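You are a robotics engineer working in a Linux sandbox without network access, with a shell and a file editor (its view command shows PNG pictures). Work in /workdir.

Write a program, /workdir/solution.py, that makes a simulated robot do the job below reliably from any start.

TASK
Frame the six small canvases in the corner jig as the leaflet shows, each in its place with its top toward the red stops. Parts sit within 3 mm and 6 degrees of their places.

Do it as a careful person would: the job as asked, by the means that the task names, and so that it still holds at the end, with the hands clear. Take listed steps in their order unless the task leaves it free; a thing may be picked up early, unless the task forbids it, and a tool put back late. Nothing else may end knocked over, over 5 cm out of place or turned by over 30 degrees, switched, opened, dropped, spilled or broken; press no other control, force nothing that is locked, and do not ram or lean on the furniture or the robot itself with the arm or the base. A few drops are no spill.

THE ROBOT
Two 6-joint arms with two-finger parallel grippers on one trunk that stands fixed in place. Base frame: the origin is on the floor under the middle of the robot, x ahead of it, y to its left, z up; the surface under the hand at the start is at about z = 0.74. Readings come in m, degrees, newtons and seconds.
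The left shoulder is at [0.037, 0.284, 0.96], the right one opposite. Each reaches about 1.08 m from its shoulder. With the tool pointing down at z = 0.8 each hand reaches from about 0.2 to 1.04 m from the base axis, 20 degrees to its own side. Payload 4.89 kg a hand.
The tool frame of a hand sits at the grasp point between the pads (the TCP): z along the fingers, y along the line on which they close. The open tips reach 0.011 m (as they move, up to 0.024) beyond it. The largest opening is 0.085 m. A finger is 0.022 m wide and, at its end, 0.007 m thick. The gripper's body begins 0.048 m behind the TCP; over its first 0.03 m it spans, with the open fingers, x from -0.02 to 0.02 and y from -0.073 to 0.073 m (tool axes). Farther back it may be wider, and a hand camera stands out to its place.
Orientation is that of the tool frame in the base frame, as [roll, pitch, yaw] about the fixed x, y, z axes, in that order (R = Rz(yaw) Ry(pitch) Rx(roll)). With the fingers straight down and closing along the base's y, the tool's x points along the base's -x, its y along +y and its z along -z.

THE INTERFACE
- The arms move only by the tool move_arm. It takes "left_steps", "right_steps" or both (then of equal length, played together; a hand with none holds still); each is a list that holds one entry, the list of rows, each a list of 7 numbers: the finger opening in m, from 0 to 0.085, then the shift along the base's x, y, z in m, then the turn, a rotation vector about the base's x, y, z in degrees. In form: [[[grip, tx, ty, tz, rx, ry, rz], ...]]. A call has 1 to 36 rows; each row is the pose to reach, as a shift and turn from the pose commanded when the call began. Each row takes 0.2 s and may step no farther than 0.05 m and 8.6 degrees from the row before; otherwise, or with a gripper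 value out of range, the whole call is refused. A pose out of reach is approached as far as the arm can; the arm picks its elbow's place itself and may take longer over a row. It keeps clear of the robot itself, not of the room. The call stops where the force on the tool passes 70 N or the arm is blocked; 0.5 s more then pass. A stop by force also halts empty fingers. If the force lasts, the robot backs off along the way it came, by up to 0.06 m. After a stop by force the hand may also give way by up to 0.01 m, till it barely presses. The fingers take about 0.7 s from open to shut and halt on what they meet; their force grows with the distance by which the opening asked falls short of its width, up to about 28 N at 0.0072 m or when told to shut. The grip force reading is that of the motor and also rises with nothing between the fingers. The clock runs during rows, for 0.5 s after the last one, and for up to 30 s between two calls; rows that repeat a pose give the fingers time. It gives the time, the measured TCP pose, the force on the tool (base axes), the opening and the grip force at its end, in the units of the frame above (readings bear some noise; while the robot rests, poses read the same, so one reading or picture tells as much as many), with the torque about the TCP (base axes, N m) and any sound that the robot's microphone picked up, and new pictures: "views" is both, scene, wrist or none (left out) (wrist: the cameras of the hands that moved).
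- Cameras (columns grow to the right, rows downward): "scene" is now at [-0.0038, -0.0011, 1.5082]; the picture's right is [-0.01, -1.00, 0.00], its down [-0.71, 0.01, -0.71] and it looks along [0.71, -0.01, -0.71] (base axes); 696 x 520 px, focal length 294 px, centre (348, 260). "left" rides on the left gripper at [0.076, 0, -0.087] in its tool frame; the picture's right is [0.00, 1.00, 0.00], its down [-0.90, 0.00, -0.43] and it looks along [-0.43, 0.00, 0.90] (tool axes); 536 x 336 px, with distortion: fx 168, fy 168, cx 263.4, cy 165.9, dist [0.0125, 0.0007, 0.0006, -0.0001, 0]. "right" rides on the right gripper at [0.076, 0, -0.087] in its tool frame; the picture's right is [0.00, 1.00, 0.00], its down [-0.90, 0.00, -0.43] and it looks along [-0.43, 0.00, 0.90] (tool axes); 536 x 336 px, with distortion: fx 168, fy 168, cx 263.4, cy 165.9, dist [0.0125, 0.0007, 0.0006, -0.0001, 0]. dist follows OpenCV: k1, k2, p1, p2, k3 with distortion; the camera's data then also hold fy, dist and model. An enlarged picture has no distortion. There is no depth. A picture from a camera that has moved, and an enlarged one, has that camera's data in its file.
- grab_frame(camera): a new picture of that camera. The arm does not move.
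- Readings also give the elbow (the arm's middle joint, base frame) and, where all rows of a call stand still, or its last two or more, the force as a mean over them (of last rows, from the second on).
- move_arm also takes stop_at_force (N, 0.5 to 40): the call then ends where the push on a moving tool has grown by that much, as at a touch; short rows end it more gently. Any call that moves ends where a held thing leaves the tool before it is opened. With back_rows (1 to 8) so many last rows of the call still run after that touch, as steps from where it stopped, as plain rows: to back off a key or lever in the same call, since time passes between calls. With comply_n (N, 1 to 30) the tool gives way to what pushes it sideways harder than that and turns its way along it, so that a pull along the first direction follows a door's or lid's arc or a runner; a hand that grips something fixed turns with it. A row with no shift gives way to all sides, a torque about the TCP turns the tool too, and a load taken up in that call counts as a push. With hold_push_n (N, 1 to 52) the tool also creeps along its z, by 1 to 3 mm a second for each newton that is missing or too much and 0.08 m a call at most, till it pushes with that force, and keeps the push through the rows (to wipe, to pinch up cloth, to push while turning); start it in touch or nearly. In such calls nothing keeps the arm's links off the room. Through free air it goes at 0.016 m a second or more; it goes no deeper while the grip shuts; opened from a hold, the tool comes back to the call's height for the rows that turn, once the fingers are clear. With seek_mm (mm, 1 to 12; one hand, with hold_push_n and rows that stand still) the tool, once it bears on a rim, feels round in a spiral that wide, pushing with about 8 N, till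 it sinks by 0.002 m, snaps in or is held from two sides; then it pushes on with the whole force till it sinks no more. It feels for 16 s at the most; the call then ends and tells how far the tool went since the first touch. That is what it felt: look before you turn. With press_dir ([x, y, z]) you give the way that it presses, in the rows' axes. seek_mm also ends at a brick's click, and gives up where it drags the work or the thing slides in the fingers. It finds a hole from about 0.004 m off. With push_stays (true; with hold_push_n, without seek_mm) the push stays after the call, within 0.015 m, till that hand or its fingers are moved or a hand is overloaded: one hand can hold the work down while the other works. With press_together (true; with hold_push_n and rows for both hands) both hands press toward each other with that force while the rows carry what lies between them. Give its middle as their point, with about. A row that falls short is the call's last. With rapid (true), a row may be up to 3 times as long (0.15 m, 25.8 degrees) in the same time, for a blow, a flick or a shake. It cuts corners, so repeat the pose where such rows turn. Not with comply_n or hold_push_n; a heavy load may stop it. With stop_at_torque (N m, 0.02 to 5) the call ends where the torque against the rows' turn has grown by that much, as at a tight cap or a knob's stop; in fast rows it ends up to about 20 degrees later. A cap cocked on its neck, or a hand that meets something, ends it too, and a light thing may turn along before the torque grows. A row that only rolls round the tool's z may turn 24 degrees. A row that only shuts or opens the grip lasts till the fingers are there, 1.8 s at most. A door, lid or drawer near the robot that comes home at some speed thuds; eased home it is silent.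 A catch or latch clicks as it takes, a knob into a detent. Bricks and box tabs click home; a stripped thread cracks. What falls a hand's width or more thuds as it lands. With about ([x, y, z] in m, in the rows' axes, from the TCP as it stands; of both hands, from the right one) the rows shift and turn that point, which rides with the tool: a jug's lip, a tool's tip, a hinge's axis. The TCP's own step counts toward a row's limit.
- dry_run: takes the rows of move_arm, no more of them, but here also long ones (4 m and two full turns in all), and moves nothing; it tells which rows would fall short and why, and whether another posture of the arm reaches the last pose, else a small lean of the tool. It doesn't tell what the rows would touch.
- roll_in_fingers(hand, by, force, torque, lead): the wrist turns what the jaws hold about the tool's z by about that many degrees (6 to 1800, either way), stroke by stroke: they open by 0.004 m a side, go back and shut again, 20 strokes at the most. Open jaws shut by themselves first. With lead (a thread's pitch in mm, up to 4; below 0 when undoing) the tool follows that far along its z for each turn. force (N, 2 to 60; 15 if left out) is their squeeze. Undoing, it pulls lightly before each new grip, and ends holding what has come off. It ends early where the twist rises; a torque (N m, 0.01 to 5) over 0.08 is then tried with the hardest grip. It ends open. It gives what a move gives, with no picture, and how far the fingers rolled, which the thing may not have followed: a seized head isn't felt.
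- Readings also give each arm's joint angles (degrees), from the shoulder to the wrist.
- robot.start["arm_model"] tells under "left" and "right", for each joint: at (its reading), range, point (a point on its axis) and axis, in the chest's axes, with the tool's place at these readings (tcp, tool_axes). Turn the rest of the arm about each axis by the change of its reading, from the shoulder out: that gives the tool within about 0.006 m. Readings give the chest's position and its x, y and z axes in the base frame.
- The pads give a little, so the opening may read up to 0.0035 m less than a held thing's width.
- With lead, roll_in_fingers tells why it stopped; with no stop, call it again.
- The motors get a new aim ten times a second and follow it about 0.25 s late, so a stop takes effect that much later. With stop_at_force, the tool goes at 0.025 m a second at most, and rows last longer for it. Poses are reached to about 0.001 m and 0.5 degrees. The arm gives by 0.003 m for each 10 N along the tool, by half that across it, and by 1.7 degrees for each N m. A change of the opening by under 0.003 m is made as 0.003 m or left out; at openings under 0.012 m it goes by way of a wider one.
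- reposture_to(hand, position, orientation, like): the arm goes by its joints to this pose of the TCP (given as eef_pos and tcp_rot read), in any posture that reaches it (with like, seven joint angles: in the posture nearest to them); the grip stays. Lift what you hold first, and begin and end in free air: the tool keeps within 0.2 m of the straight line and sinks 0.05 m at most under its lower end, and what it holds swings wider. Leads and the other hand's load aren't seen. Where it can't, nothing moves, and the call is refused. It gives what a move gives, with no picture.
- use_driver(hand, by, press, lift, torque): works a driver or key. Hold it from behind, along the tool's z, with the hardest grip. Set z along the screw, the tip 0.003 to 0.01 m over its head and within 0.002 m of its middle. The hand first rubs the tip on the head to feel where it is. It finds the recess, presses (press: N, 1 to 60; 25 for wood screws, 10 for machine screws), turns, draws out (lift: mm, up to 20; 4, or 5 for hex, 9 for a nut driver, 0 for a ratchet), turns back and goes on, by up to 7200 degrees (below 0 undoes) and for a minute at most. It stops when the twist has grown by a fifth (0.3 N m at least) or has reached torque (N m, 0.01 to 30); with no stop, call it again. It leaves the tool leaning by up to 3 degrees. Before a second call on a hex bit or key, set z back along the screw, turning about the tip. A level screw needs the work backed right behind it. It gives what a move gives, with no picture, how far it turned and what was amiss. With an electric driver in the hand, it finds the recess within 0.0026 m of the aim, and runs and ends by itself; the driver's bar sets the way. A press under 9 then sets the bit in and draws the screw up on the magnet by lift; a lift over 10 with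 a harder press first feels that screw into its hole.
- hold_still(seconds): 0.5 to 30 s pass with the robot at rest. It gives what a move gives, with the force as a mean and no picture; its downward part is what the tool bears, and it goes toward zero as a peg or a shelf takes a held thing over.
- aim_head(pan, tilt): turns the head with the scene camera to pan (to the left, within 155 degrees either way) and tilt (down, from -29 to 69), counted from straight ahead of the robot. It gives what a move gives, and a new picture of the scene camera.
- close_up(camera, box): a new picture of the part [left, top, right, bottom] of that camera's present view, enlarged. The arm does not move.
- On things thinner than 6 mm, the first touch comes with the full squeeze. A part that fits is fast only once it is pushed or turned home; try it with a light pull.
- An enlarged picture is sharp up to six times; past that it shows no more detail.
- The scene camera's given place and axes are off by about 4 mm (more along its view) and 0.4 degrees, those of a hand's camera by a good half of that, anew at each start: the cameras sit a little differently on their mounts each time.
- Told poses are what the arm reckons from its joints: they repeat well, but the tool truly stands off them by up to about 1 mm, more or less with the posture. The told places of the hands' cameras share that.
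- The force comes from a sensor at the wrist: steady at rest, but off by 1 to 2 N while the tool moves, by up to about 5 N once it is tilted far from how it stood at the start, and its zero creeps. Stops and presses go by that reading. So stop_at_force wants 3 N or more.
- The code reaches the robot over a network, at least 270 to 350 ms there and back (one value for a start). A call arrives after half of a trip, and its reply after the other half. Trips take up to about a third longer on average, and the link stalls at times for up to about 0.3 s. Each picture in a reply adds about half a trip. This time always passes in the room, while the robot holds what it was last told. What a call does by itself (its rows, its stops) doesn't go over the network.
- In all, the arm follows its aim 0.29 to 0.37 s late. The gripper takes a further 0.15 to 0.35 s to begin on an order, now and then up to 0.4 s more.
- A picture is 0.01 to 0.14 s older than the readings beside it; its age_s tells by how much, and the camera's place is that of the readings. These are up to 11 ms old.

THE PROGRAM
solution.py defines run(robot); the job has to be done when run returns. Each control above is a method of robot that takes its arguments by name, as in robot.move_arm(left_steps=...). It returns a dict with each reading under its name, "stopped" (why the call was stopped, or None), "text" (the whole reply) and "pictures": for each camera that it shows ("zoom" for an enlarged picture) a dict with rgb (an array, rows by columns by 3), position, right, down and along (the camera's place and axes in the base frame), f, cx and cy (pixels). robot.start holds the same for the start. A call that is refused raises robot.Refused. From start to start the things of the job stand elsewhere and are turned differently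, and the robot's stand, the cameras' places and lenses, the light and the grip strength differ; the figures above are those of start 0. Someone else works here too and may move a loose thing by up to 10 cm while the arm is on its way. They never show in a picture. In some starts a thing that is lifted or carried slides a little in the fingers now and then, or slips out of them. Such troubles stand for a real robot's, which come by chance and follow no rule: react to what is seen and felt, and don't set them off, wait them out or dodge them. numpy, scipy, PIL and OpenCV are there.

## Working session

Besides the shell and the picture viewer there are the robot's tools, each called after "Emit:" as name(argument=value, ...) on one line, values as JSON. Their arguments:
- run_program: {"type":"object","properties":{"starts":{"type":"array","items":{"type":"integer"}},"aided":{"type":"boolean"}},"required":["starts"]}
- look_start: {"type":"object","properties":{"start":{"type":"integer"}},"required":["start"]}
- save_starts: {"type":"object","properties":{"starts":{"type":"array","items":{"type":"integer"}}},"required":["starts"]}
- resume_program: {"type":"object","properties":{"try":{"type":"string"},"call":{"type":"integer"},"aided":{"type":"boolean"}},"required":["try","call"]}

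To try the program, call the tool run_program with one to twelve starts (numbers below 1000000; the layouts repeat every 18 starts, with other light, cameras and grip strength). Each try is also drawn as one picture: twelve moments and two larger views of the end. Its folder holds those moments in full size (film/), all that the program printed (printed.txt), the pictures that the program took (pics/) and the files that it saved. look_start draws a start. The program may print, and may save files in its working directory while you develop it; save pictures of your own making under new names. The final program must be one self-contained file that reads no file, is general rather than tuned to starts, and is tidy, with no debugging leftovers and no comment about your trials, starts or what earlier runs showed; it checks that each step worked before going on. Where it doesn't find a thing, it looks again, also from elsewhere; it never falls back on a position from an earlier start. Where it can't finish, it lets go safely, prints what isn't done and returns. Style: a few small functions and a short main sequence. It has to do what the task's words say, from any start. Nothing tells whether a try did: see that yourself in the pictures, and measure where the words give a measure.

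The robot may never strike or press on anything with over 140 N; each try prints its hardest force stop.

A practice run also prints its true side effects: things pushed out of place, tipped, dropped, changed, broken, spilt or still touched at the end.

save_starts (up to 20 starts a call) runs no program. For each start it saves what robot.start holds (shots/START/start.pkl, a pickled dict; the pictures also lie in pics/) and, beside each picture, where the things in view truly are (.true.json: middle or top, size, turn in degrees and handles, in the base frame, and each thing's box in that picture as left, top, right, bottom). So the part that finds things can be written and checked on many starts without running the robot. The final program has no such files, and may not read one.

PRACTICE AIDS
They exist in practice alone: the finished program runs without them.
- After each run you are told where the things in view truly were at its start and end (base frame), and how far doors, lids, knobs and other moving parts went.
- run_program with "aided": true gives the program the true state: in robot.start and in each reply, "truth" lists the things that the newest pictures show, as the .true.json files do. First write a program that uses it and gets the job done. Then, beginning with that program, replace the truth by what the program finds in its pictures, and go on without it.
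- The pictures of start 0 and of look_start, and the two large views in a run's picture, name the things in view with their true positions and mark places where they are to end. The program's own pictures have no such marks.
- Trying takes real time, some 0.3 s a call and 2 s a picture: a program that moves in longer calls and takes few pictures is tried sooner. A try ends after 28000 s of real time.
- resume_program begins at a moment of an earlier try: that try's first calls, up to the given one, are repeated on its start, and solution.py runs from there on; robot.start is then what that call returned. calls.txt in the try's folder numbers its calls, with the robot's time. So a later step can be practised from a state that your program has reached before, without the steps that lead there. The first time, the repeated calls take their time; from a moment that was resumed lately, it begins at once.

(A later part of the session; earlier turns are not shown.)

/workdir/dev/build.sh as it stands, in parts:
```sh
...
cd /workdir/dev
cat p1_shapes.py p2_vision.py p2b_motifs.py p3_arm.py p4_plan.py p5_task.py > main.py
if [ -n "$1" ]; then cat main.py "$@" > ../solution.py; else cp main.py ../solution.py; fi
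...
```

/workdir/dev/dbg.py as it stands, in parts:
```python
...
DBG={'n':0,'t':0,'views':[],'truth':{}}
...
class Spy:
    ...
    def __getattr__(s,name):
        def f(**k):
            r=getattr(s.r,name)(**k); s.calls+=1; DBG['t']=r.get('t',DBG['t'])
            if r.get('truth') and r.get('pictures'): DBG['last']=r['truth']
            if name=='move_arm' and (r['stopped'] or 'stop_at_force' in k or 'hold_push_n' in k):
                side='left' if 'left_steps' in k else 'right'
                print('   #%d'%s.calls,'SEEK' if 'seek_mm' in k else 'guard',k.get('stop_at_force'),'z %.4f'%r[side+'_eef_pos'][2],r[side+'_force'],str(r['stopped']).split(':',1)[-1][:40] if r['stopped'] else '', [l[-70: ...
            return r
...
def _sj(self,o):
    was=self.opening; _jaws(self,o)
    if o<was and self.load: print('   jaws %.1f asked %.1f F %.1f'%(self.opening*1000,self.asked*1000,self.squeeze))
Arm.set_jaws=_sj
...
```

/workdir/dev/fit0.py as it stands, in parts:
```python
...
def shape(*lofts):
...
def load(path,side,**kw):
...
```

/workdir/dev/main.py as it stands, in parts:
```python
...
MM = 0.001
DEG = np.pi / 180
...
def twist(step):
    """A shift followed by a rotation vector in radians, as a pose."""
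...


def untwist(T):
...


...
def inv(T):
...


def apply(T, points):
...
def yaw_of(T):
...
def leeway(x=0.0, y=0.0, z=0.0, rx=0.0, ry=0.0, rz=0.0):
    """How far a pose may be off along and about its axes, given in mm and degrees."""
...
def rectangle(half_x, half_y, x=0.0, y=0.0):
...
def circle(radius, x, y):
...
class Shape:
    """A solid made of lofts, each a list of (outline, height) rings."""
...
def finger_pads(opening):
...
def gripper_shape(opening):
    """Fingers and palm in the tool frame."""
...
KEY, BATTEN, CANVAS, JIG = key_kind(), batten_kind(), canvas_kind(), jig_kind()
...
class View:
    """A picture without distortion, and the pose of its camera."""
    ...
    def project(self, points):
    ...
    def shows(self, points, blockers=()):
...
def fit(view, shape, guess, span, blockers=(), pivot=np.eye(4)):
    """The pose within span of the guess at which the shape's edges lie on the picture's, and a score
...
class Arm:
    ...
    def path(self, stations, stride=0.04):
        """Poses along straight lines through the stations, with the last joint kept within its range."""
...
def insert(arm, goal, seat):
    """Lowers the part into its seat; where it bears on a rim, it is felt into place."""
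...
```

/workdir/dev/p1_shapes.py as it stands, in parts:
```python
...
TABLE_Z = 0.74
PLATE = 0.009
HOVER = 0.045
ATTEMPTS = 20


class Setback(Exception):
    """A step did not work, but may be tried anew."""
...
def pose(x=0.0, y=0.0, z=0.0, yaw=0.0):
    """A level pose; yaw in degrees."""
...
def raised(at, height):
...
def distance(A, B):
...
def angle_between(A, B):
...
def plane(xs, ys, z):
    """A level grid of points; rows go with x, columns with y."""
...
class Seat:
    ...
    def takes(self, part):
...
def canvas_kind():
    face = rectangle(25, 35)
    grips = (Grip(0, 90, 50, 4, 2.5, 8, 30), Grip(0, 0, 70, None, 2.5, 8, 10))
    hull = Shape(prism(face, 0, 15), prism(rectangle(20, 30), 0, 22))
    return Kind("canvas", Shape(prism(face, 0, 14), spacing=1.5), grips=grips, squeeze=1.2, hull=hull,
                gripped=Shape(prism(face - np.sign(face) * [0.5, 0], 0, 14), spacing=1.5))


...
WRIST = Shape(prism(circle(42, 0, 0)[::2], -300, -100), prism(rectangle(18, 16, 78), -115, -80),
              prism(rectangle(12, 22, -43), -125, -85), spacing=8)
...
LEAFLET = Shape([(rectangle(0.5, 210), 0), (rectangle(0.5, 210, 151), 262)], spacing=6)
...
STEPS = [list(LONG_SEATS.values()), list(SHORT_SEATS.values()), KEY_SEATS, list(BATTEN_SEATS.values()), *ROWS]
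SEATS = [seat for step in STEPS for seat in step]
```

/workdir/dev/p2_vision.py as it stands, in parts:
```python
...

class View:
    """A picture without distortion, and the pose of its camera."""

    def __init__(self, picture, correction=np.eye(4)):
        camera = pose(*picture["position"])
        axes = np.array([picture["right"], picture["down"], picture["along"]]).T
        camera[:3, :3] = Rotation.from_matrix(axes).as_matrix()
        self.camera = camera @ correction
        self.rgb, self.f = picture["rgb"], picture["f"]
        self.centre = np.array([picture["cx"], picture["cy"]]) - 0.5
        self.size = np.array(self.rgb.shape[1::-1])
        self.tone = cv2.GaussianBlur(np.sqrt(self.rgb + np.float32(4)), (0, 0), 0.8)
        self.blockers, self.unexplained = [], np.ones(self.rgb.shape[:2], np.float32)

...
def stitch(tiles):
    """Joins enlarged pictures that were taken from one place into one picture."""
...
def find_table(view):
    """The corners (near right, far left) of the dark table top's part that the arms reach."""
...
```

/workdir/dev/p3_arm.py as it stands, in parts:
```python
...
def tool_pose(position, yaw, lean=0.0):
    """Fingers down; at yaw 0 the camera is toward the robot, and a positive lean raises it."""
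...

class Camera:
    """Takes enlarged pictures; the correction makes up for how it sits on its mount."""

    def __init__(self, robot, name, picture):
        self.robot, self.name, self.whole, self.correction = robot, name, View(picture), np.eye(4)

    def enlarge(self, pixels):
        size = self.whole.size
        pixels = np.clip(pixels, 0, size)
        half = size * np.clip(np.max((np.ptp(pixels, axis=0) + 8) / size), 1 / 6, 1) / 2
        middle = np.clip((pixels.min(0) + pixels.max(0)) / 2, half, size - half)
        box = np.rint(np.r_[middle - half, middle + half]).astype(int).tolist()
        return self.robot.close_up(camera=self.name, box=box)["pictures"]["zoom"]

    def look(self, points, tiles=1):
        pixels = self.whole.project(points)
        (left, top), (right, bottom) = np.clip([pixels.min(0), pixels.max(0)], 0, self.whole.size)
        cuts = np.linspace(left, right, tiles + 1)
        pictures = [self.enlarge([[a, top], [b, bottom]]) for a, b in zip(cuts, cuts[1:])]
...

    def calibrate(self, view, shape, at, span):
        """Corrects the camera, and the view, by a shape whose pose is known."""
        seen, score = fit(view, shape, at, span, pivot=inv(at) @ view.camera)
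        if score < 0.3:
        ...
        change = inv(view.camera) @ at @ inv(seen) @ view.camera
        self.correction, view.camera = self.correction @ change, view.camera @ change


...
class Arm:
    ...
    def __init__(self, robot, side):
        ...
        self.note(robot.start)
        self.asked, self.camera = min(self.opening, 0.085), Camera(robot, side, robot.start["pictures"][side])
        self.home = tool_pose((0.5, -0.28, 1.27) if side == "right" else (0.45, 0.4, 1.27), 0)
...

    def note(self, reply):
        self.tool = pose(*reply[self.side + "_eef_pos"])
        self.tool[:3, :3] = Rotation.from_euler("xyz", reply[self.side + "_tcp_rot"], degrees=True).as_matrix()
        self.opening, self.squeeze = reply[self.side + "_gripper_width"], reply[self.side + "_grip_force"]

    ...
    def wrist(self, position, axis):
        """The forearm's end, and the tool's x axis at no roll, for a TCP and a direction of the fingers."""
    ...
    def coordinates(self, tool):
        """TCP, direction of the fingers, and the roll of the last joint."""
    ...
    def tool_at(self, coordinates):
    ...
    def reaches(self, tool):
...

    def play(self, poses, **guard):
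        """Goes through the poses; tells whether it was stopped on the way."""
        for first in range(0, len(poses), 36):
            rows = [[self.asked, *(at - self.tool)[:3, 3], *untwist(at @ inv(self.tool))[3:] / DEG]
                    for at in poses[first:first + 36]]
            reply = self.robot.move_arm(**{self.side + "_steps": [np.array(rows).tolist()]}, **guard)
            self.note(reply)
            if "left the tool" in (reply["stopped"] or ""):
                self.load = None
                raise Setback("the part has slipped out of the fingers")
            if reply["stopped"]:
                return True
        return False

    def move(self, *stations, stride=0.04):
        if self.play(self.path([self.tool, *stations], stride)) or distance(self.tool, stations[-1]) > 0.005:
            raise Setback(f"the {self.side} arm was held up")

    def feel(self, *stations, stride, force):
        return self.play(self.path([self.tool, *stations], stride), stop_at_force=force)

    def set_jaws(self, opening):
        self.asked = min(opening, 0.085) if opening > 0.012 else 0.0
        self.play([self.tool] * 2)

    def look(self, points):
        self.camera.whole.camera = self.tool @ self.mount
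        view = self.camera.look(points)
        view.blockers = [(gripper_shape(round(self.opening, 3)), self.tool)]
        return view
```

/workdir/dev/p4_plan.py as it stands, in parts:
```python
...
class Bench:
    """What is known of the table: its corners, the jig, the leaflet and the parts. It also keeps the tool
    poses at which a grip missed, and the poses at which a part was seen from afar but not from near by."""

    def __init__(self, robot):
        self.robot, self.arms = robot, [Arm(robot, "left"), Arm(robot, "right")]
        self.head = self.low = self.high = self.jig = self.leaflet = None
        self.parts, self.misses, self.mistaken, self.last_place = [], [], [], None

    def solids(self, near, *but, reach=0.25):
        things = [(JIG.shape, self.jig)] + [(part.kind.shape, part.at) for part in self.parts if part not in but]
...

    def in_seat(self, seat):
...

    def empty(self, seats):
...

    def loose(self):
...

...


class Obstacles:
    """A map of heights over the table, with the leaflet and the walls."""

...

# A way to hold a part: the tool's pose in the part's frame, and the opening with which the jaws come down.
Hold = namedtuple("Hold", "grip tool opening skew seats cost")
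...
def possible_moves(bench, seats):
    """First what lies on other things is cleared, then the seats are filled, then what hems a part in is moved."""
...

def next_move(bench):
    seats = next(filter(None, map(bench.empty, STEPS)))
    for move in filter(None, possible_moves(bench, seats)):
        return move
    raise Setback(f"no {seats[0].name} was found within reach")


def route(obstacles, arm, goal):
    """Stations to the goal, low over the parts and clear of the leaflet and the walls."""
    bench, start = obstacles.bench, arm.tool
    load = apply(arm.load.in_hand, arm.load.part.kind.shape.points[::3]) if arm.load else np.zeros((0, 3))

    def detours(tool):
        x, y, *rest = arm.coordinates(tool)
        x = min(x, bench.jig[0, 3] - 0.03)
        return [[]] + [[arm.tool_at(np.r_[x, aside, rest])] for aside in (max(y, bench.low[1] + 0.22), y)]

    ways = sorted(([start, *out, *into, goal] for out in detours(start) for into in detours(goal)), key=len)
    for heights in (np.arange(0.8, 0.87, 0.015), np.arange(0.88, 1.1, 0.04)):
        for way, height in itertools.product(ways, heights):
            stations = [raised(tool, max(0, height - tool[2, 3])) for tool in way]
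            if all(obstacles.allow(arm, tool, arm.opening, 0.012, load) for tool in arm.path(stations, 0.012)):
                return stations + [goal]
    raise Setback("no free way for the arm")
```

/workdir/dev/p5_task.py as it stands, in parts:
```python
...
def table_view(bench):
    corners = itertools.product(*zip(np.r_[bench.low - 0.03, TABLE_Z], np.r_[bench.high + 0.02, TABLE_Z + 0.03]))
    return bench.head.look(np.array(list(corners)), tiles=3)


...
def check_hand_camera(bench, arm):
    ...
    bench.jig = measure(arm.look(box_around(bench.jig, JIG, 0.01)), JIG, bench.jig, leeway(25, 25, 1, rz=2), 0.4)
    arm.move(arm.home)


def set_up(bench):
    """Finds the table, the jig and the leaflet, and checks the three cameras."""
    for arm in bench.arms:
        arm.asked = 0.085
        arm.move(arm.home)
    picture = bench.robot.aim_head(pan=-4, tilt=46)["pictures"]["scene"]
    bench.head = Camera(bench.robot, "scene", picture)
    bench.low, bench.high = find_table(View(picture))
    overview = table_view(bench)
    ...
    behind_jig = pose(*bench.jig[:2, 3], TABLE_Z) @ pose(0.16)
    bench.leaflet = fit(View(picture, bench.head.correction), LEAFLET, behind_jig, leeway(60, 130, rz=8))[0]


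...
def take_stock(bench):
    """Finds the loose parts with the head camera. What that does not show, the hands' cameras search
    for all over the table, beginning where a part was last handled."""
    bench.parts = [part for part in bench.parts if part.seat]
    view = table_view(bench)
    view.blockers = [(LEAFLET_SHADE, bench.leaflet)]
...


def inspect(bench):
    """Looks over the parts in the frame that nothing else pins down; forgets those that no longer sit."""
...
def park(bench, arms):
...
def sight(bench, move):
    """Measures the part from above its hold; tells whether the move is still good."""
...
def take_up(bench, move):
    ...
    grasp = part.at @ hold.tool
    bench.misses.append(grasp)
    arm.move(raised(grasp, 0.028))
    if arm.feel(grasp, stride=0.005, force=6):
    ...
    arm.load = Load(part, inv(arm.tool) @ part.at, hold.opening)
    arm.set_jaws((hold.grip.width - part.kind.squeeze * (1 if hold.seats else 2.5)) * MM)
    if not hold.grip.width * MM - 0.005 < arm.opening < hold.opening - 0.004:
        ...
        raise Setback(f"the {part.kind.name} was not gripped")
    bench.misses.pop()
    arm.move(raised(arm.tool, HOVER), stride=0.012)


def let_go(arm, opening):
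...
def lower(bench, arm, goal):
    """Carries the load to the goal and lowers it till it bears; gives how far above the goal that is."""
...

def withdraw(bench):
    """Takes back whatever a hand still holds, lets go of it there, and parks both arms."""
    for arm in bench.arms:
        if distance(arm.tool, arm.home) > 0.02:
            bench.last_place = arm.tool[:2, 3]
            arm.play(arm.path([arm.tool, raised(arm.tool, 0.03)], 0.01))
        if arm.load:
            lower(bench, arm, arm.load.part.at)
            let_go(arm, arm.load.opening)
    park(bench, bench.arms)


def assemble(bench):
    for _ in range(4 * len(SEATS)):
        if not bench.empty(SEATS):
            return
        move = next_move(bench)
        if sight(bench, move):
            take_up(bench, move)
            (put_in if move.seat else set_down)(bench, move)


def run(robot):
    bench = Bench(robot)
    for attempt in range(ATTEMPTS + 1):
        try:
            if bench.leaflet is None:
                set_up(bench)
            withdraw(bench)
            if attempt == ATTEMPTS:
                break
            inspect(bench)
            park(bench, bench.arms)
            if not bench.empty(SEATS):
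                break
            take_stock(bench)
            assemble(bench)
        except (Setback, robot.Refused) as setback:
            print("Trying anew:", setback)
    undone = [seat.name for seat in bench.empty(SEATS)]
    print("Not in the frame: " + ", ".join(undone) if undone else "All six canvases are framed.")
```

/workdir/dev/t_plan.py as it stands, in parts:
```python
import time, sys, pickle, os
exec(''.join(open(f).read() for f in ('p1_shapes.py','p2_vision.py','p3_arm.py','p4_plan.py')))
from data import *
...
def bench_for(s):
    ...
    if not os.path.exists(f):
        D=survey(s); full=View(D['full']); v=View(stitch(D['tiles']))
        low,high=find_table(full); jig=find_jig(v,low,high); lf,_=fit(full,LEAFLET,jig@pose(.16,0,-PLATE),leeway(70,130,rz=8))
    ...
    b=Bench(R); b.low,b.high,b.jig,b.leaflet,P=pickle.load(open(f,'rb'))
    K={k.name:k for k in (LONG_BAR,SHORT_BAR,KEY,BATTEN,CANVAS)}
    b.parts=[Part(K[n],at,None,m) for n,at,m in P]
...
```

```bash
cd /workdir/dev && cat > /tmp/t3.py <<'E'
import sys,pickle,glob; sys.path.insert(0,'/workdir/dev')
exec(open('/workdir/dev/main.py').read())
np.set_printoptions(suppress=True,precision=2,linewidth=200)
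def _fmt(T):
    e=untwist(T); return '[%.1f %.1f %.1f|%.2f %.2f %.2f]'%(*(e[:3]*1000),*(e[3:]/DEG))
D=pickle.load(open(glob.glob('/workdir/runs/'+sys.argv[1]+'/yaw.pkl')[0],'rb'))
def mk(d,c=np.eye(4)):
    C=d['camera']@c
    v=View(dict(position=C[:3,3],right=C[:3,0],down=C[:3,1],along=C[:3,2],rgb=d['rgb'],f=d['f'],cx=d['centre'][0]+.5,cy=d['centre'][1]+.5))
    v.blockers=[(gripper_shape(round(d['opening'],3)),d['tool'])]; return v
for side in ('left','right'):
    S=[d for d in D if d['side']==side]; J=S[0]['jig']
    seen=[inv(d['camera'])@fit(mk(d),JIG.shape,J,leeway(7,7,5,1,1,1))[0] for d in S]
    pts=np.c_[rectangle(.1,.12),np.zeros(4)]
    def res(p): return np.concatenate([(apply(d['camera']@twist(p[:6])@s,pts)-apply(J@twist([*p[6:9],0,0,p[9]]),pts)).ravel() for d,s in zip(S,seen)]+[[p[8]*.3]])*1000
    r=optimize.least_squares(res,np.zeros(10),x_scale=1e-3); c=twist(r.x[:6])
    print(side,'extra',_fmt(c),'total',_fmt(S[0]['corr']@c),'jig',r.x[6:9]*1000,'rms',r.fun.std())
    print(r.fun[:-1].reshape(len(S),4,3).mean(1).T)
    for d in S[:3]:
        pads=Shape(*finger_pads(d['opening']),spacing=1)
        for cc in (np.eye(4),c):
            v=mk(d,cc); v.blockers=[]; at,sc=fit(v,pads,d['tool'],leeway(4,4,4)); print('   pads in tool %.2f'%sc,_fmt(inv(d['tool'])@at),end='')
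        print(d['opening'])
E
export OMP_NUM_THREADS=1; timeout 300 python3 /tmp/t3.py 017_start1
```

```text
left extra [-0.0 -0.0 0.1|-0.05 0.04 -0.13] total [0.5 -2.2 1.4|-0.05 0.04 0.27] jig [-0.31  0.26  0.03] rms 0.32416930831697155
[[-0.24 -0.   -0.    0.06  0.05  0.04  0.08  0.16  0.19 -0.24 -0.1 ]
 [ 0.1   0.01  0.01  0.38 -1.36  0.56  0.25 -0.03 -0.09 -0.    0.18]
 [-0.23 -0.04  0.01 -0.37 -0.04  0.25  0.37  0.15  0.2  -0.04 -0.24]]
   pads in tool 0.79 [-0.0 -0.1 -0.1|0.00 -0.00 -0.00]   pads in tool 0.79 [-0.1 -0.0 -0.1|0.00 -0.00 -0.00]0.0301
   pads in tool 0.78 [-0.1 -0.5 0.3|0.00 -0.00 0.00]   pads in tool 0.78 [-0.2 -0.3 0.4|0.00 -0.00 0.00]0.0301
   pads in tool 0.78 [-0.1 -0.5 0.3|0.00 -0.00 0.00]   pads in tool 0.79 [-0.2 -0.4 0.3|0.00 -0.00 0.00]0.0301
right extra [0.4 -0.8 -0.3|0.20 0.28 -0.06] total [-1.2 1.1 3.9|0.20 0.28 0.09] jig [-1.33  1.84 -0.06] rms 0.17705690229220805
[[-0.11 -0.04 -0.03  0.02 -0.04  0.09  0.04  0.07  0.01  0.16 -0.02 -0.14]
 [ 0.23 -0.03 -0.05  0.   -0.21 -0.18  0.26 -0.12 -0.14  0.22  0.14 -0.11]
 [-0.29  0.27  0.25  0.03  0.08 -0.01 -0.07  0.03  0.09 -0.01 -0.17 -0.18]]
   pads in tool 0.72 [0.2 0.7 -0.1|0.00 0.00 -0.00]   pads in tool 0.74 [1.3 1.7 0.1|0.00 0.00 -0.00]0.0301
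   pads in tool 0.72 [-2.5 0.2 -0.6|-0.00 0.00 -0.00]   pads in tool 0.73 [-1.4 1.2 -0.3|-0.00 0.00 -0.00]0.0301
   pads in tool 0.72 [-2.5 0.2 -0.5|-0.00 0.00 -0.00]   pads in tool 0.73 [-1.4 1.1 -0.3|-0.00 0.00 -0.00]0.0301
```

```bash
cd /workdir && for d in runs/009* runs/01[0-5]*; do echo $d $(grep -h "fit[13] calibrate" $d/printed.txt | cut -c19-60); done; cd dev; cat >> /tmp/t3.py <<'E'
import util
ims=[]
for d in [d for d in D if d['side']=='right'][:2]:
    v=mk(d); v.blockers=[]; pads=Shape(*finger_pads(d['opening']),spacing=1); at,sc=fit(v,pads,d['tool'],leeway(4,4,4))
    k=5; p=apply(at,pads.points); px=v.project(p[v.shows(p,[(pads,at)])]); lo=np.int32(px.min(0)-15); hi=np.int32(px.max(0)+15)
    img=cv2.resize((np.clip(v.rgb[lo[1]:hi[1],lo[0]:hi[0]]/255*1.2,0,1)**.5*255).astype(np.uint8),None,fx=k,fy=k,interpolation=cv2.INTER_CUBIC)
    for x,y in (px-lo+.5)*k-.5: cv2.circle(img,(int(x),int(y)),1,(0,255,0),-1)
    ims.append(cv2.resize(img,(700,500)))
cv2.imwrite('/tmp/g.png',np.hstack(ims)[:,:,::-1])
E
export OMP_NUM_THREADS=1; timeout 300 python3 /tmp/t3.py 017_start1 >/dev/null
```

```text
runs/009_start0 0.59 [2.8 2.5 -3.4|0.1 -0.0 -0.1] f360 0.68 [-1.9 -1.7 1.8|0.0 -0.0 -0.1] f356
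runs/010_start0 0.60 [3.6 2.0 -2.8|-0.0 0.0 0.0] f360 0.68 [-1.7 -2.0 2.1|0.0 -0.0 -0.0] f356
runs/011_start0 0.61 [3.0 2.3 -3.3|0.1 0.0 -0.1] f360 0.67 [-2.0 -2.1 1.7|0.0 -0.0 -0.1] f356
runs/012_start0 0.59 [2.2 2.3 -3.2|0.1 0.0 -0.2] f360 0.66 [-1.9 -1.7 1.9|0.0 -0.0 -0.0] f356
runs/012_start5 0.62 [-1.8 -0.2 0.9|-0.0 0.0 0.0] f360 0.65 [1.9 1.0 -2.4|-0.0 0.0 0.0] f358
runs/012_start9 0.66 [3.0 -1.3 -2.4|0.1 0.0 -0.2] f358 0.61 [-2.1 3.8 1.3|-0.0 -0.0 0.0] f356
runs/013_start5
runs/014_start0 0.61 [2.8 2.5 -3.5|0.0 -0.0 -0.0] f360 0.68 [-1.9 -1.7 2.0|0.0 -0.0 -0.1] f356
runs/014_start1 0.66 [-1.2 -0.4 -2.5|0.2 0.0 -0.4] f360 0.63 [3.8 2.1 -2.4|0.1 -0.0 -0.2] f360
runs/014_start3 0.59 [0.0 0.9 -0.1|0.1 0.0 -0.3] f360 0.69 [4.5 2.3 -2.9|-0.1 0.0 0.1] f358
runs/015_start1 0.64 [-1.1 -0.5 -3.2|0.2 0.0 -0.4] f360 0.64 [3.7 1.8 -2.8|0.1 -0.0 -0.2] f360
runs/015_start2 0.61 [0.1 -0.8 -1.9|0.1 0.0 -0.1] f363 0.63 [-0.6 -2.3 -0.3|0.0 -0.0 -0.1] f356
runs/015_start3 0.60 [0.1 1.6 0.4|0.1 0.0 -0.3] f360 0.70 [4.6 1.9 -3.3|-0.1 0.0 0.1] f358
runs/015_start4 0.54 [1.2 -0.4 -2.0|0.0 0.0 -0.0] f363 0.59 [-1.4 2.6 -1.0|0.0 0.0 -0.1] f356
```

View /tmp/g.png

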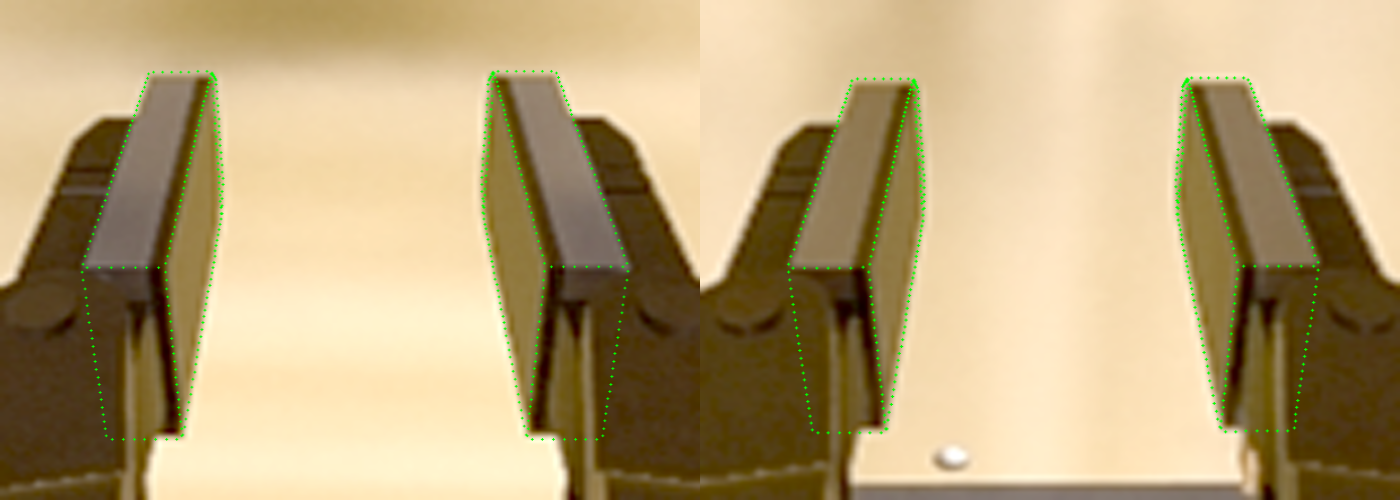

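```bash
cd /workdir/dev && cat > /tmp/t4.py <<'E'
exec(open('/tmp/t3.py').read().split("for side in")[0])
for side in ('left','right'):
    S=[d for d in D if d['side']==side]; M=inv(S[0]['tool'])@S[0]['camera']
    for d in S:
        v=mk(d); v.blockers=[]; pads=Shape(*finger_pads(d['opening']),spacing=1); at,sc=fit(v,pads,d['tool'],leeway(4,4,4))
        print(side,round(yaw_of(d['tool'])),_fmt(inv(d['tool'])@d['camera']@inv(M)),'pads %.2f'%sc,_fmt(inv(d['tool'])@at),'f',round(d['f']),d['centre'], ((v.project(apply(at,[[11*MM,0,.0]]))-v.centre)/v.f*1000).round(1))
E
export OMP_NUM_THREADS=1; timeout 300 python3 /tmp/t4.py 017_start1
```

```text
left 180 [-0.0 0.0 0.0|0.00 -0.00 -0.00] pads 0.79 [-0.0 -0.1 -0.1|0.00 -0.00 -0.00] f 222 [269.1 149.3] [[ -4.8 208.4]]
left -90 [0.0 -0.3 0.5|-0.07 0.01 0.07] pads 0.78 [-0.1 -0.5 0.3|0.00 -0.00 0.00] f 196 [303.5 191. ] [[ -4.7 209. ]]
left -90 [0.0 -0.4 0.4|-0.07 0.02 0.08] pads 0.78 [-0.1 -0.5 0.3|0.00 -0.00 0.00] f 196 [303.5 191. ] [[ -4.7 208.9]]
left 90 [0.3 0.6 0.8|0.08 0.08 -0.05] pads 0.79 [0.2 0.5 0.6|-0.00 -0.00 -0.00] f 195 [229.6 189.6] [[ -4.4 209.4]]
left 90 [0.3 0.2 0.1|-0.01 -0.02 0.03] pads 0.78 [0.2 0.1 -0.1|0.00 -0.00 0.00] f 203 [315.1 197.8] [[ -4.4 209.4]]
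left 90 [0.2 0.4 0.3|0.02 -0.03 0.02] pads 0.76 [0.2 0.4 0.1|-0.00 0.00 -0.00] f 203 [315.1 197.8] [[ -4.3 209. ]]
left -90 [0.2 -0.8 0.2|-0.06 0.04 0.12] pads 0.75 [0.2 -0.9 -0.1|-0.00 -0.00 0.00] f 203 [208.5 197.8] [[ -4.6 209. ]]
left -90 [0.2 -0.6 0.4|-0.19 -0.06 0.04] pads 0.72 [0.2 -0.6 0.2|0.00 0.00 -0.00] f 203 [315.1 197.8] [[ -4.3 209.1]]
left -90 [0.2 -0.6 0.5|-0.21 -0.08 0.04] pads 0.73 [0.2 -0.7 0.3|0.00 0.00 -0.00] f 203 [315.1 197.8] [[ -4.3 209.1]]
left 180 [-0.2 0.1 0.3|-0.01 0.04 -0.03] pads 0.76 [-0.2 -0.1 0.1|-0.00 0.00 0.00] f 311 [268.9 172.6] [[ -4.6 208.6]]
left -180 [-0.1 -0.1 0.4|-0.00 0.06 0.04] pads 0.78 [-0.2 -0.3 0.3|-0.00 0.00 0.00] f 223 [266.6 151.1] [[ -4.7 208.9]]
right 180 [0.0 0.0 -0.0|-0.00 -0.00 -0.00] pads 0.72 [0.2 0.7 -0.1|0.00 0.00 -0.00] f 225 [270.4 147. ] [[  6.5 194. ]]
right -90 [-2.6 -0.5 -0.5|-0.10 -0.08 0.06] pads 0.72 [-2.5 0.2 -0.6|-0.00 0.00 -0.00] f 195 [302.7 189.6] [[  6.4 194.4]]
right -90 [-2.6 -0.5 -0.5|-0.10 -0.08 0.09] pads 0.72 [-2.5 0.2 -0.5|-0.00 0.00 -0.00] f 195 [302.7 189.6] [[  6.3 194.3]]
right 90 [0.3 -2.7 -0.1|0.08 -0.09 -0.02] pads 0.73 [0.4 -1.9 -0.2|-0.00 0.00 -0.00] f 196 [233. 191.] [[  7.1 194.1]]
right 90 [0.1 -2.7 -0.3|-0.04 -0.10 0.03] pads 0.72 [0.3 -2.0 -0.3|-0.00 0.00 -0.00] f 202 [313.8 197.1] [[  7.1 194.1]]
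right 90 [0.1 -2.7 -0.3|-0.02 -0.10 0.01] pads 0.70 [0.2 -1.9 -0.3|-0.00 0.00 -0.00] f 202 [313.  196.4] [[  7.2 194.4]]
right -90 [-2.7 -0.6 -0.2|-0.04 -0.07 0.05] pads 0.71 [-2.4 0.1 -0.3|-0.00 -0.00 0.00] f 203 [209.7 197.8] [[  6.4 193.7]]
right -90 [-2.0 -0.7 -0.1|-0.13 -0.08 0.01] pads 0.68 [-1.8 0.0 -0.1|0.00 0.00 0.00] f 202 [314.4 197.1] [[  6.7 194. ]]
right -90 [-2.0 -0.7 -0.1|-0.13 -0.08 0.00] pads 0.68 [-1.8 0.0 -0.2|0.00 0.00 0.00] f 202 [314.4 197.1] [[  6.7 194. ]]
right -30 [-2.6 -2.2 -0.4|-0.06 -0.14 0.07] pads 0.70 [-2.6 -1.6 -0.3|0.00 -0.00 0.00] f 202 [313.7 196.4] [[  6.1 194.1]]
right -180 [0.2 -0.3 -0.3|-0.08 0.03 0.01] pads 0.71 [0.5 0.4 -0.3|0.00 -0.00 -0.00] f 311 [269.8 170.8] [[  6.7 193.1]]
right -180 [-0.0 -0.4 -0.3|0.01 -0.07 0.01] pads 0.72 [0.2 0.3 -0.3|-0.00 -0.00 0.00] f 223 [270.9 147.2] [[  6.8 193.5]]
```

```bash
cd /workdir/dev && cat > /tmp/t4.py <<'E'
exec(open('/tmp/t3.py').read().split("for side in")[0])
for side in ('left','right'):
    S=[d for d in D if d['side']==side]; d=S[0]; v=mk(d); v.blockers=[]; pads=Shape(*finger_pads(d['opening']),spacing=1); at,sc=fit(v,pads,d['tool'],leeway(4,4,4))
    M=inv(at)@d['camera']
    for d in S:
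        d['camera']=d['tool']@M
        at,sc=fit(mk(d),JIG.shape,d['jig'],leeway(7,7,2,rz=1)); print(side,round(yaw_of(d['tool'])),'%.2f'%sc,_fmt(inv(d['jig'])@at))
E
export OMP_NUM_THREADS=1; timeout 300 python3 /tmp/t4.py 017_start1; cat /workdir/runs/017_start1/pics/*right.json | head -c 900; ls /workdir/runs/017_start1/pics | sed -n 7,12p; cat /workdir/runs/017_start1/pics/$(ls /workdir/runs/017_start1/pics | grep zoom.json | tail -1)
```

```text
left 180 0.80 [-0.8 0.4 -0.2|0.00 0.00 0.09]
left -90 0.82 [-0.4 0.1 0.4|0.00 0.00 0.12]
left -90 0.81 [-0.5 0.1 0.3|0.00 0.00 0.17]
left 90 0.80 [-0.5 0.4 0.4|0.00 0.00 0.03]
left 90 0.79 [-0.4 1.0 0.3|0.00 0.00 0.10]
left 90 0.78 [-0.6 1.1 0.3|0.00 0.00 0.13]
left -90 0.77 [-0.9 0.5 0.2|0.00 0.00 0.18]
left -90 0.73 [-0.4 0.0 0.9|0.00 0.00 0.14]
left -90 0.72 [-0.5 -0.1 1.1|0.00 0.00 0.15]
left 180 0.81 [-0.9 0.0 0.2|0.00 0.00 0.04]
left -180 0.81 [-0.6 0.6 0.1|0.00 0.00 0.15]
right 180 0.70 [0.2 -0.6 -0.2|0.00 0.00 0.03]
right -90 0.72 [0.8 0.7 -0.1|0.00 0.00 0.04]
right -90 0.72 [0.8 0.7 -0.1|0.00 0.00 0.06]
right 90 0.81 [-0.6 0.0 -0.2|0.00 0.00 -0.00]
right 90 0.79 [-1.0 0.1 0.3|0.00 0.00 0.03]
right 90 0.76 [-0.6 0.3 0.5|0.00 0.00 0.08]
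right -90 0.69 [0.3 1.1 -1.2|0.00 0.00 0.02]
right -90 0.71 [0.4 1.1 1.1|0.00 0.00 0.01]
right -90 0.71 [0.4 1.1 1.2|0.00 0.00 0.01]
right -30 0.74 [0.0 1.6 -0.1|0.00 0.00 0.17]
right -180 0.69 [0.8 -0.7 -0.3|0.00 0.00 0.11]
right -180 0.70 [0.0 -0.2 -0.4|0.00 0.00 0.02]
{"position": [0.5426, -0.4352, 1.1518], "right": [-0.0006, 1.0, -0.0002], "down": [0.9028, 0.0007, 0.4302], "along": [0.4302, 0.0001, -0.9028], "f": 168.0, "cx": 263.4, "cy": 165.9, "fy": 168.0, "dist": [0.0125, 0.0007, 0.0006, -0.0001, 0], "model": "radial", "age_s": 0.043}004_scene.json
004_scene.png
005_zoom.json
005_zoom.png
006_zoom.json
006_zoom.png
{"position": [0.4883, -0.2051, 0.9157], "right": [-0.0026, 1.0, 0.0048], "down": [0.902, 0.0002, 0.4318], "along": [0.4318, 0.0055, -0.9019], "f": 222.9, "cx": 271.4, "cy": 147.7, "age_s": 0.027}
```

```bash
cd /workdir/dev && mkdir -p old2 && cp p*.py dbg.py old2/ && python3 - <<'E'
import re
def sub(f,a,b):
    s=open(f).read(); assert s.count(a)==1,(f,a,s.count(a)); open(f,'w').write(s.replace(a,b))
def between(f,a,b,new):
    s=open(f).read(); i=s.index(a); j=s.index(b,i) if b else len(s); open(f,'w').write(s[:i]+new+s[j:])

sub('p1_shapes.py','ATTEMPTS = 20','ATTEMPTS = 6')
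sub('p1_shapes.py','squeeze=1.2','squeeze=1.8')

between('p2_vision.py','class View:','        self.rgb, self.f','''def told_pose(picture):
    camera = pose(*picture["position"])
    camera[:3, :3] = Rotation.from_matrix(np.c_[picture["right"], picture["down"], picture["along"]]).as_matrix()
    return camera


class View:
    """A picture without distortion, and the pose of its camera."""

    def __init__(self, picture, camera):
''')
sub('p2_vision.py','self.rgb, self.f = picture["rgb"], picture["f"]','self.camera, self.rgb, self.f = camera, picture["rgb"], picture["f"]')

between('p3_arm.py','class Camera:','    def calibrate','''class Camera:
    """The mount is the camera's pose on what carries it: a hand's tool or, for the head, the base."""

    def __init__(self, robot, name, picture, carrier=np.eye(4)):
        self.robot, self.name, self.whole = robot, name, View(picture, told_pose(picture))
        self.mount = inv(carrier) @ self.whole.camera

    def enlarge(self, points, carrier=np.eye(4), tiles=1):
        """The replies to close-ups that, side by side, show the points."""
        self.whole.camera, size = carrier @ self.mount, self.whole.size
        pixels = np.clip(self.whole.project(points), 0, size)
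        extent = np.ptp(pixels, axis=0) / [tiles, 1]
        half = size * np.clip(np.max((extent + 8) / size), 1 / 6, 1) / 2
        middles = [np.clip(pixels.min(0) + extent * [tile + 0.5, 0.5], half, size - half) for tile in range(tiles)]
        boxes = [np.rint(np.r_[middle - half, middle + half]).astype(int).tolist() for middle in middles]
        return [self.robot.close_up(camera=self.name, box=box) for box in boxes]

''')
sub('p3_arm.py','Corrects the camera, and the view','Corrects the mount, and the view')
sub('p3_arm.py','self.correction, view.camera = self.correction @ change,','self.mount, view.camera = self.mount @ change,')
between('p3_arm.py','        self.asked, self.camera =','    def note','''        self.camera = Camera(robot, side, robot.start["pictures"][side], self.tool)
        self.home = tool_pose((0.5, -0.28, 1.27) if side == "right" else (0.45, 0.4, 1.27), 0)
        self.asked, self.load = 0.085, None

''')
sub('p3_arm.py','self.opening, self.squeeze = reply[self.side + "_gripper_width"], reply[self.side + "_grip_force"]','self.opening = reply[self.side + "_gripper_width"]')
between('p3_arm.py','    def play(','',"""XX""") if False else None
s=open('p3_arm.py').read(); i=s.index('    def play(')
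open('p3_arm.py','w').write(s[:i]+'''    def play(self, poses, **guard):
        """Goes through the poses; tells why it was stopped on the way, if it was."""
        for first in range(0, len(poses), 36):
            rows = [[self.asked, *(at - self.tool)[:3, 3], *untwist(at @ inv(self.tool))[3:] / DEG]
                    for at in poses[first:first + 36]]
            reply = self.robot.move_arm(**{self.side + "_steps": [np.array(rows).tolist()]}, **guard)
            self.note(reply)
            if reply["stopped"]:
                return reply["stopped"]
        return None

    def follow(self, stations, stride, **guard):
        stopped = self.play(self.path([self.tool, *stations], stride), **guard)
        if stopped and "left the tool" in stopped:
            raise Setback("the part has slipped in the fingers")
        return stopped

    def move(self, *stations, stride=0.04):
        if self.follow(stations, stride) or distance(self.tool, stations[-1]) > 0.005:
            raise Setback(f"the {self.side} arm was held up")

    def feel(self, *stations, stride, force):
        return self.follow(stations, stride, stop_at_force=force)

    def set_jaws(self, opening):
        self.asked = min(opening, 0.085) if opening > 0.012 else 0.0
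        if self.play([self.tool] * 2):
            self.play([self.tool] * 2)

    def look(self, points):
        reply = self.camera.enlarge(points, self.tool)[0]
        self.note(reply)
        view = View(reply["pictures"]["zoom"], self.tool @ self.camera.mount)
        view.blockers = [(gripper_shape(round(self.opening, 3)), self.tool)]
        return view
''')

between('p4_plan.py','    """What is known of the table','    def solids','''    """What is known of the table: its corners, the jig, the leaflet and the parts. It also keeps the tool
    poses of moves that failed, and the poses at which the head camera seemed to show a part but erred."""

    def __init__(self, robot):
        self.robot, self.arms = robot, [Arm(robot, "left"), Arm(robot, "right")]
        self.head = self.low = self.high = self.jig = self.leaflet = self.relief = None
        self.parts, self.misses, self.mistaken, self.last_place = [], [], [], None

''')
between('p4_plan.py','class Obstacles:','# A way to hold a part','''def relief_of(bench):
    """The heights of the bare table and of the leaflet, with a margin round it, for each square millimetre."""
    xs, ys = [np.arange(low - BORDER, high + BORDER, MM) for low, high in zip(bench.low, bench.high)]
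    behind, aside, _ = np.moveaxis(apply(inv(bench.leaflet), plane(xs, ys, TABLE_Z)), 2, 0)
    leaflet = (np.abs(aside) < 0.222) * (behind < 0.19) * np.clip(1.73 * (behind + 0.012), 0, 0.27)
    return np.float32(TABLE_Z + leaflet)


class Obstacles:
    """A map of heights over the table, and the walls behind it and to its right."""

    def __init__(self, bench, *but):
        self.bench, self.origin, heights = bench, bench.low - BORDER, np.zeros_like(bench.relief)
        solids = [(JIG.shape, bench.jig, 0)]
        solids += [(part.kind.hull, part.at, 0 if part.seat else 3) for part in bench.parts if part not in but]
        faces = [(apply(at, face), margin) for shape, at, margin in solids for face in shape.faces]
        for face, margin in sorted(faces, key=lambda f: f[0][:, 2].max()):
            outline = [np.int32(np.rint((face[:, :2] - self.origin)[:, ::-1] / MM))]
            cv2.fillPoly(heights, outline, face[:, 2].max())
            if margin:
                cv2.polylines(heights, outline, True, face[:, 2].max(), 2 * margin)
        self.heights = np.maximum(heights, bench.relief)

    def headroom(self, points):
        """How far the points may sink before one of them meets something."""
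        x, y, z = points.T
        if x.max() > self.bench.high[0] + 0.01 or y.min() < self.bench.low[1] - 0.01:
            return -np.inf
        cells = np.clip(np.rint((points[:, :2] - self.origin) / MM), 0, np.array(self.heights.shape) - 1).astype(int)
        return np.min(z - self.heights[tuple(cells.T)])

    def allow(self, arm, tool, opening, room=1.5 * MM, load=np.zeros((0, 3))):
        """Whether the arm can take this pose with room to spare, with the load's points in its hand."""
        forearm = arm.wrist(tool[:3, 3], tool[:3, 2])[0]
        if not arm.reaches(tool) or forearm[1] < self.bench.low[1] + WALL_MARGIN or forearm[2] < TABLE_Z + 0.1:
            return False
        points = np.vstack([gripper_shape(round(opening, 3)).points, WRIST.points, load])
        return self.headroom(apply(tool, points)) > room

    def allow_descent(self, arm, tool, opening):
        misses = [miss for miss in self.bench.misses
                  if np.linalg.norm((tool - miss)[:2, 3]) < 0.008 and angle_between(tool, miss) < 10]
        return len(misses) < 2 and self.allow(arm, tool, opening) and arm.reaches(raised(tool, HOVER))


''')
sub('p1_shapes.py','HOVER = 0.045\n','HOVER = 0.045\nBORDER = 0.05\nWALL_MARGIN = 0.07\n')
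s=open('p4_plan.py').read(); i=s.index('def next_move')
open('p4_plan.py','w').write(s[:i]+'''def next_move(bench):
    """If there is none, the parts that are due are doubted, and moves that failed are allowed again."""
    seats = next(filter(None, map(bench.empty, STEPS)))
    for move in filter(None, possible_moves(bench, seats)):
        return move
    bench.mistaken += [part.at for part in bench.loose() if any(seat.takes(part) for seat in seats)]
    bench.misses.clear()
    raise Setback(f"no {seats[0].name} was found within reach")


def low_ways(bench, arm, goal):
    """Level ways to the goal, straight or round the leaflet; the lowest and shortest first."""
    def detours(tool):
        x, y, *rest = arm.coordinates(tool)
        x = min(x, bench.jig[0, 3] - 0.03)
        return [[]] + [[arm.tool_at(np.r_[x, aside, rest])] for aside in (max(y, bench.low[1] + 0.22), y)]

    ways = sorted(([arm.tool, *out, *into, goal] for out in detours(arm.tool) for into in detours(goal)), key=len)
    for heights in (np.arange(0.8, 0.87, 0.015), np.arange(0.88, 1.1, 0.04)):
        for way, height in itertools.product(ways, heights):
            yield [raised(tool, max(0, height - tool[2, 3])) for tool in way]


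def winding_ways(arm, goal, is_free):
    """Ways that are found by growing a tree of random steps from either end."""
    trees, random = ([[raised(arm.tool, 0.01)]], [[goal]]), np.random.default_rng()
    for tree in trees * 1000:
        branch = tree[int(len(tree) * random.random() ** 0.5)]
        step = random.normal([0, 0, 0.02, 0, 0, -0.05, 0], [0.05, 0.05, 0.03, 0.15, 0.15, 0, 25])
        station = arm.tool_at(arm.coordinates(branch[-1]) + step)
        if is_free([branch[-1], station]):
            tree.append(branch + [station])
            out, into = [min(side, key=lambda way: distance(way[-1], station)) for side in trees]
            if is_free([out[-1], into[-1]]):
                yield out + into[::-1]


def route(obstacles, arm, goal):
    """Stations to the goal, clear of the parts, the leaflet and the walls."""
    load = apply(arm.load.in_hand, arm.load.part.kind.shape.points[::3]) if arm.load else np.zeros((0, 3))

    def is_free(stations):
        return all(obstacles.allow(arm, tool, arm.opening, 0.012, load) for tool in arm.path(stations, 0.012))

    for way in itertools.chain(filter(is_free, low_ways(obstacles.bench, arm, goal)), winding_ways(arm, goal, is_free)):
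        return way + [goal]
    raise Setback("no free way for the arm")
''')

f='p5_task.py'
sub(f,'    return bench.head.look(np.array(list(corners)), tiles=3)\n','''    replies = bench.head.enlarge(np.array(list(corners)), tiles=3)
    return View(stitch([reply["pictures"]["zoom"] for reply in replies]), bench.head.mount)
''')
sub(f,'        arm.asked = 0.085\n        arm.move(arm.home)','        arm.move(arm.home)')
sub(f,'find_table(View(picture))','find_table(bench.head.whole)')
sub(f,"    bench.leaflet = fit(View(picture, bench.head.correction), LEAFLET, behind_jig, leeway(60, 130, rz=8))[0]\n",
"    bench.leaflet = fit(View(picture, bench.head.mount), LEAFLET, behind_jig, leeway(60, 130, rz=8))[0]\n    bench.relief = relief_of(bench)\n")
sub(f,'    bench.misses.append(grasp)\n','')
sub(f,'    bench.misses.pop()\n','')
sub(f,'(1 if hold.seats else 2.5)','(1 if hold.seats else 1.7)')
s=open(f).read(); i=s.index('def withdraw')
open(f,'w').write(s[:i]+'''def withdraw(bench):
    """Takes back whatever a hand may still hold, lets go of it there, and parks both arms."""
    for arm in bench.arms:
        if arm.tool[2, 3] < TABLE_Z + 0.075:
            arm.play(arm.path([arm.tool, raised(arm.tool, 0.03)], 0.01))
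        if arm.load:
            try:
                lower(bench, arm, arm.load.part.at)
            except Setback:
                arm.play(arm.path([arm.tool, raised(arm.tool, TABLE_Z - arm.tool[2, 3])], 0.005), stop_at_force=4)
            let_go(arm, arm.load.opening)
    park(bench, bench.arms)


def assemble(bench):
    """Makes move after move. Each counts as a miss until it has worked."""
    for _ in range(4 * len(SEATS)):
        if not bench.empty(SEATS):
            return
        move = next_move(bench)
        bench.misses += [move.part.at @ move.hold.tool, move.goal @ move.hold.tool]
        try:
            if sight(bench, move):
                take_up(bench, move)
                (put_in if move.seat else set_down)(bench, move)
                del bench.misses[-2:]
        finally:
            bench.last_place = move.arm.tool[:2, 3]


def attempt(bench):
    if bench.relief is None:
        set_up(bench)
    withdraw(bench)
    inspect(bench)
    take_stock(bench)
    assemble(bench)
    inspect(bench)


def carry_out(step, bench):
    try:
        step(bench)
    except (Setback, bench.robot.Refused) as setback:
        print("Setback:", setback)


def run(robot):
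    bench, attempts = Bench(robot), Counter()
    while (still_empty := len(bench.empty(SEATS))) and attempts[still_empty] < ATTEMPTS:
        attempts[still_empty] += 1
        carry_out(attempt, bench)
    if bench.relief is not None:
        carry_out(withdraw, bench)
    undone = [seat.name for seat in bench.empty(SEATS)]
    print("Not in the frame: " + ", ".join(undone) if undone else "All six canvases are framed.")
''')
sub(f,'''    bench.parts = [part for part in bench.parts if part.seat]
    view = table_view''','''    park(bench, bench.arms)
    bench.parts = [part for part in bench.parts if part.seat]
    view = table_view''')

sub('t_plan.py',"View(D['full']); v=View(stitch(D['tiles']))","View(D['full'],told_pose(D['full'])); v=View(stitch(D['tiles']),told_pose(D['tiles'][0]))")
sub('t_plan.py',"    K={k.name","    b.relief=relief_of(b)\n    K={k.name")
sub('dbg.py',"if o<was and self.load: print('   jaws %.1f asked %.1f F %.1f'%(self.opening*1000,self.asked*1000,self.squeeze))","if o<was and self.load: print('   jaws %.1f asked %.1f F %.1f'%(self.opening*1000,self.asked*1000,DBG['reply'][self.side+'_grip_force']))")
sub('dbg.py',"s.calls+=1;","s.calls+=1; DBG['reply']=r;")
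E
./build.sh dbg.py; export OMP_NUM_THREADS=1; (timeout 550 python3 t_plan.py 0 1 2 3 4 5 6 7 8 > /tmp/a.txt 2>&1 &  timeout 550 python3 t_plan.py 9 10 11 12 13 14 15 16 17 > /tmp/b.txt 2>&1; wait); cat /tmp/a.txt /tmp/b.txt
```

```text
1349 main.py
0 6 leaf 0.166 lonR lonL shoR shoR bowL bowR bowL bowR+24s-10> bowR batL batR+18> batR zebR ladL-6> ladR danR-30> danR knoL leoL ginR-12> ginR
1 4 leaf 0.169 lonL lonR shoR shoR bowR bowL bowR bowR+6> bowR batL batR-6> batR zebL ladR danR+27> danR knoLv leoL ginR-30> ginR
2 7 leaf 0.147 lonR lonR shoR shoR bowL bowL bowR+33s20> bowR bowR+54> bowR batL batR+15> batR ladL> ladR zebR-6> zebR danR-42> danR knoL leoL FAIL no ginkgo canvas was found within reach[array([ 0.983, -0.386])]
3 6 leaf 0.151 lonR lonL shoR shoR bowL bowR bowL+12s-10> bowL bowR-36> bowR batL batR+15> batR zebR ladL-27> ladR danR-36> danR leoL knoL ginR+24> ginR
4 6 leaf 0.171 lonL lonL shoR shoR bowR bowR bowL bowR+30> bowL batL batR+12> batR zebR ladL danR-33s10> danR knoL leoL ginR+21> ginR
5 7 leaf 0.169 lonL lonR shoR shoL bowL bowR+30> bowR bowR+36> bowR bowL-9> bowR batL batR+15> batR ladR zebR> zebR danR+27s20> danR leoL knoL> knoR ginR-24> ginR
6 7 leaf 0.149 lonL lonR shoR shoL bowL bowR bowR+24s-20> bowR bowR+45> bowR batL batR+15> batR zebR danR+9> danR ladL> ladR knoR leoL-24v> leoR ginR-9> ginR
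7 8 leaf 0.176 lonL lonR shoR shoR bowR bowR+42> bowR bowR+30> bowR bowL-27> bowL batL batR+12> batR zebR ladL> ladR danR+6> danR knoL leoL ginR+6v> ginR
8 7 leaf 0.15 lonR lonL shoR shoL bowR bowR bowL bowR+27> bowR batL batR-9> batR danR-30> danR ladL-9> ladR FAIL no zebra canvas was found within reach[array([ 0.919, -0.401])] FAIL no zebra canvas was found within reach[array([0.84 , 0.338]), array([0.75 , 0.161]), array([ 0.68 , -0.526])]
9 8 leaf 0.178 lonL lonR shoR shoR bowL bowL bowR-42> bowR bowR+33> bowR batL batR+15> batR zebR-33> zebR ladL-15> ladR FAIL no dandelion canvas was found within reach[array([ 1.042, -0.499])] FAIL no dandelion canvas was found within reach[array([ 0.878, -0.31 ]), array([0.872, 0.09 ]), array([0.711, 0.361])]
10 4 leaf 0.15 lonL lonR shoR shoL bowL bowL bowL bowR batL batR+30> batR danR zebR-12> zebR ladL> ladR leoL knoL ginR+12v> ginR
11 5 leaf 0.17 lonL lonR shoL shoR bowR bowL bowL+3> bowL bowR+18> bowR batL batR+21> batR zebR ladL danR+39> danR knoL leoL ginR-15> ginR
12 6 leaf 0.16 lonR lonL shoR shoR bowL bowL bowR+36> bowR bowR+36> bowR batL batR+6> batR zebR ladL> ladR danR-39> danR knoL leoL ginR-27s-10> ginR
13 9 leaf 0.131 lonL lonR shoR shoR bowL bowR+39> bowR bowL> bowR FAIL no bow tie key was found within reach[array([ 1.093, -0.467])] FAIL no bow tie key was found within reach[array([ 0.746, -0.52 ]), array([0.738, 0.199])] FAIL no bow tie key was found within reach[array([ 1.012, -0.493]), array([0.984, 0.124]), array([ 0.912, -0.568])] FAIL no bow tie key was found within reach[array([0.886, 0.099]), array([0.719, 0.303]), array([ 0.877, -0.435])]
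14 4 leaf 0.162 lonL lonR shoR shoR bowL bowL bowR bowR batL batR-9> batR ladR danR-27> danR zebR-9v> zebR leoL knoL ginR+18> ginR
15 7 leaf 0.158 lonL lonR shoL shoR-3> shoR bowL bowR bowR+30> bowR bowR+39s-10> bowR batL batR+15> batR danR ladL zebR+6> zebR knoL leoL ginR-6> ginR
16 7 leaf 0.142 lonL lonR shoR shoR bowL bowR bowL bowR+45s10> bowR batL batR+12> batR ladL> ladR danR+33> danR zebR-6> zebR knoL ginR-9> ginR leoL+42> leoL
17 7 leaf 0.157 lonL lonL shoL shoR bowL bowL bowR-18> bowL bowR+42s-10> bowR batR batR+12> batR ladL zebRv danR-27> danR leoL knoL> knoL ginR-36> ginR
```

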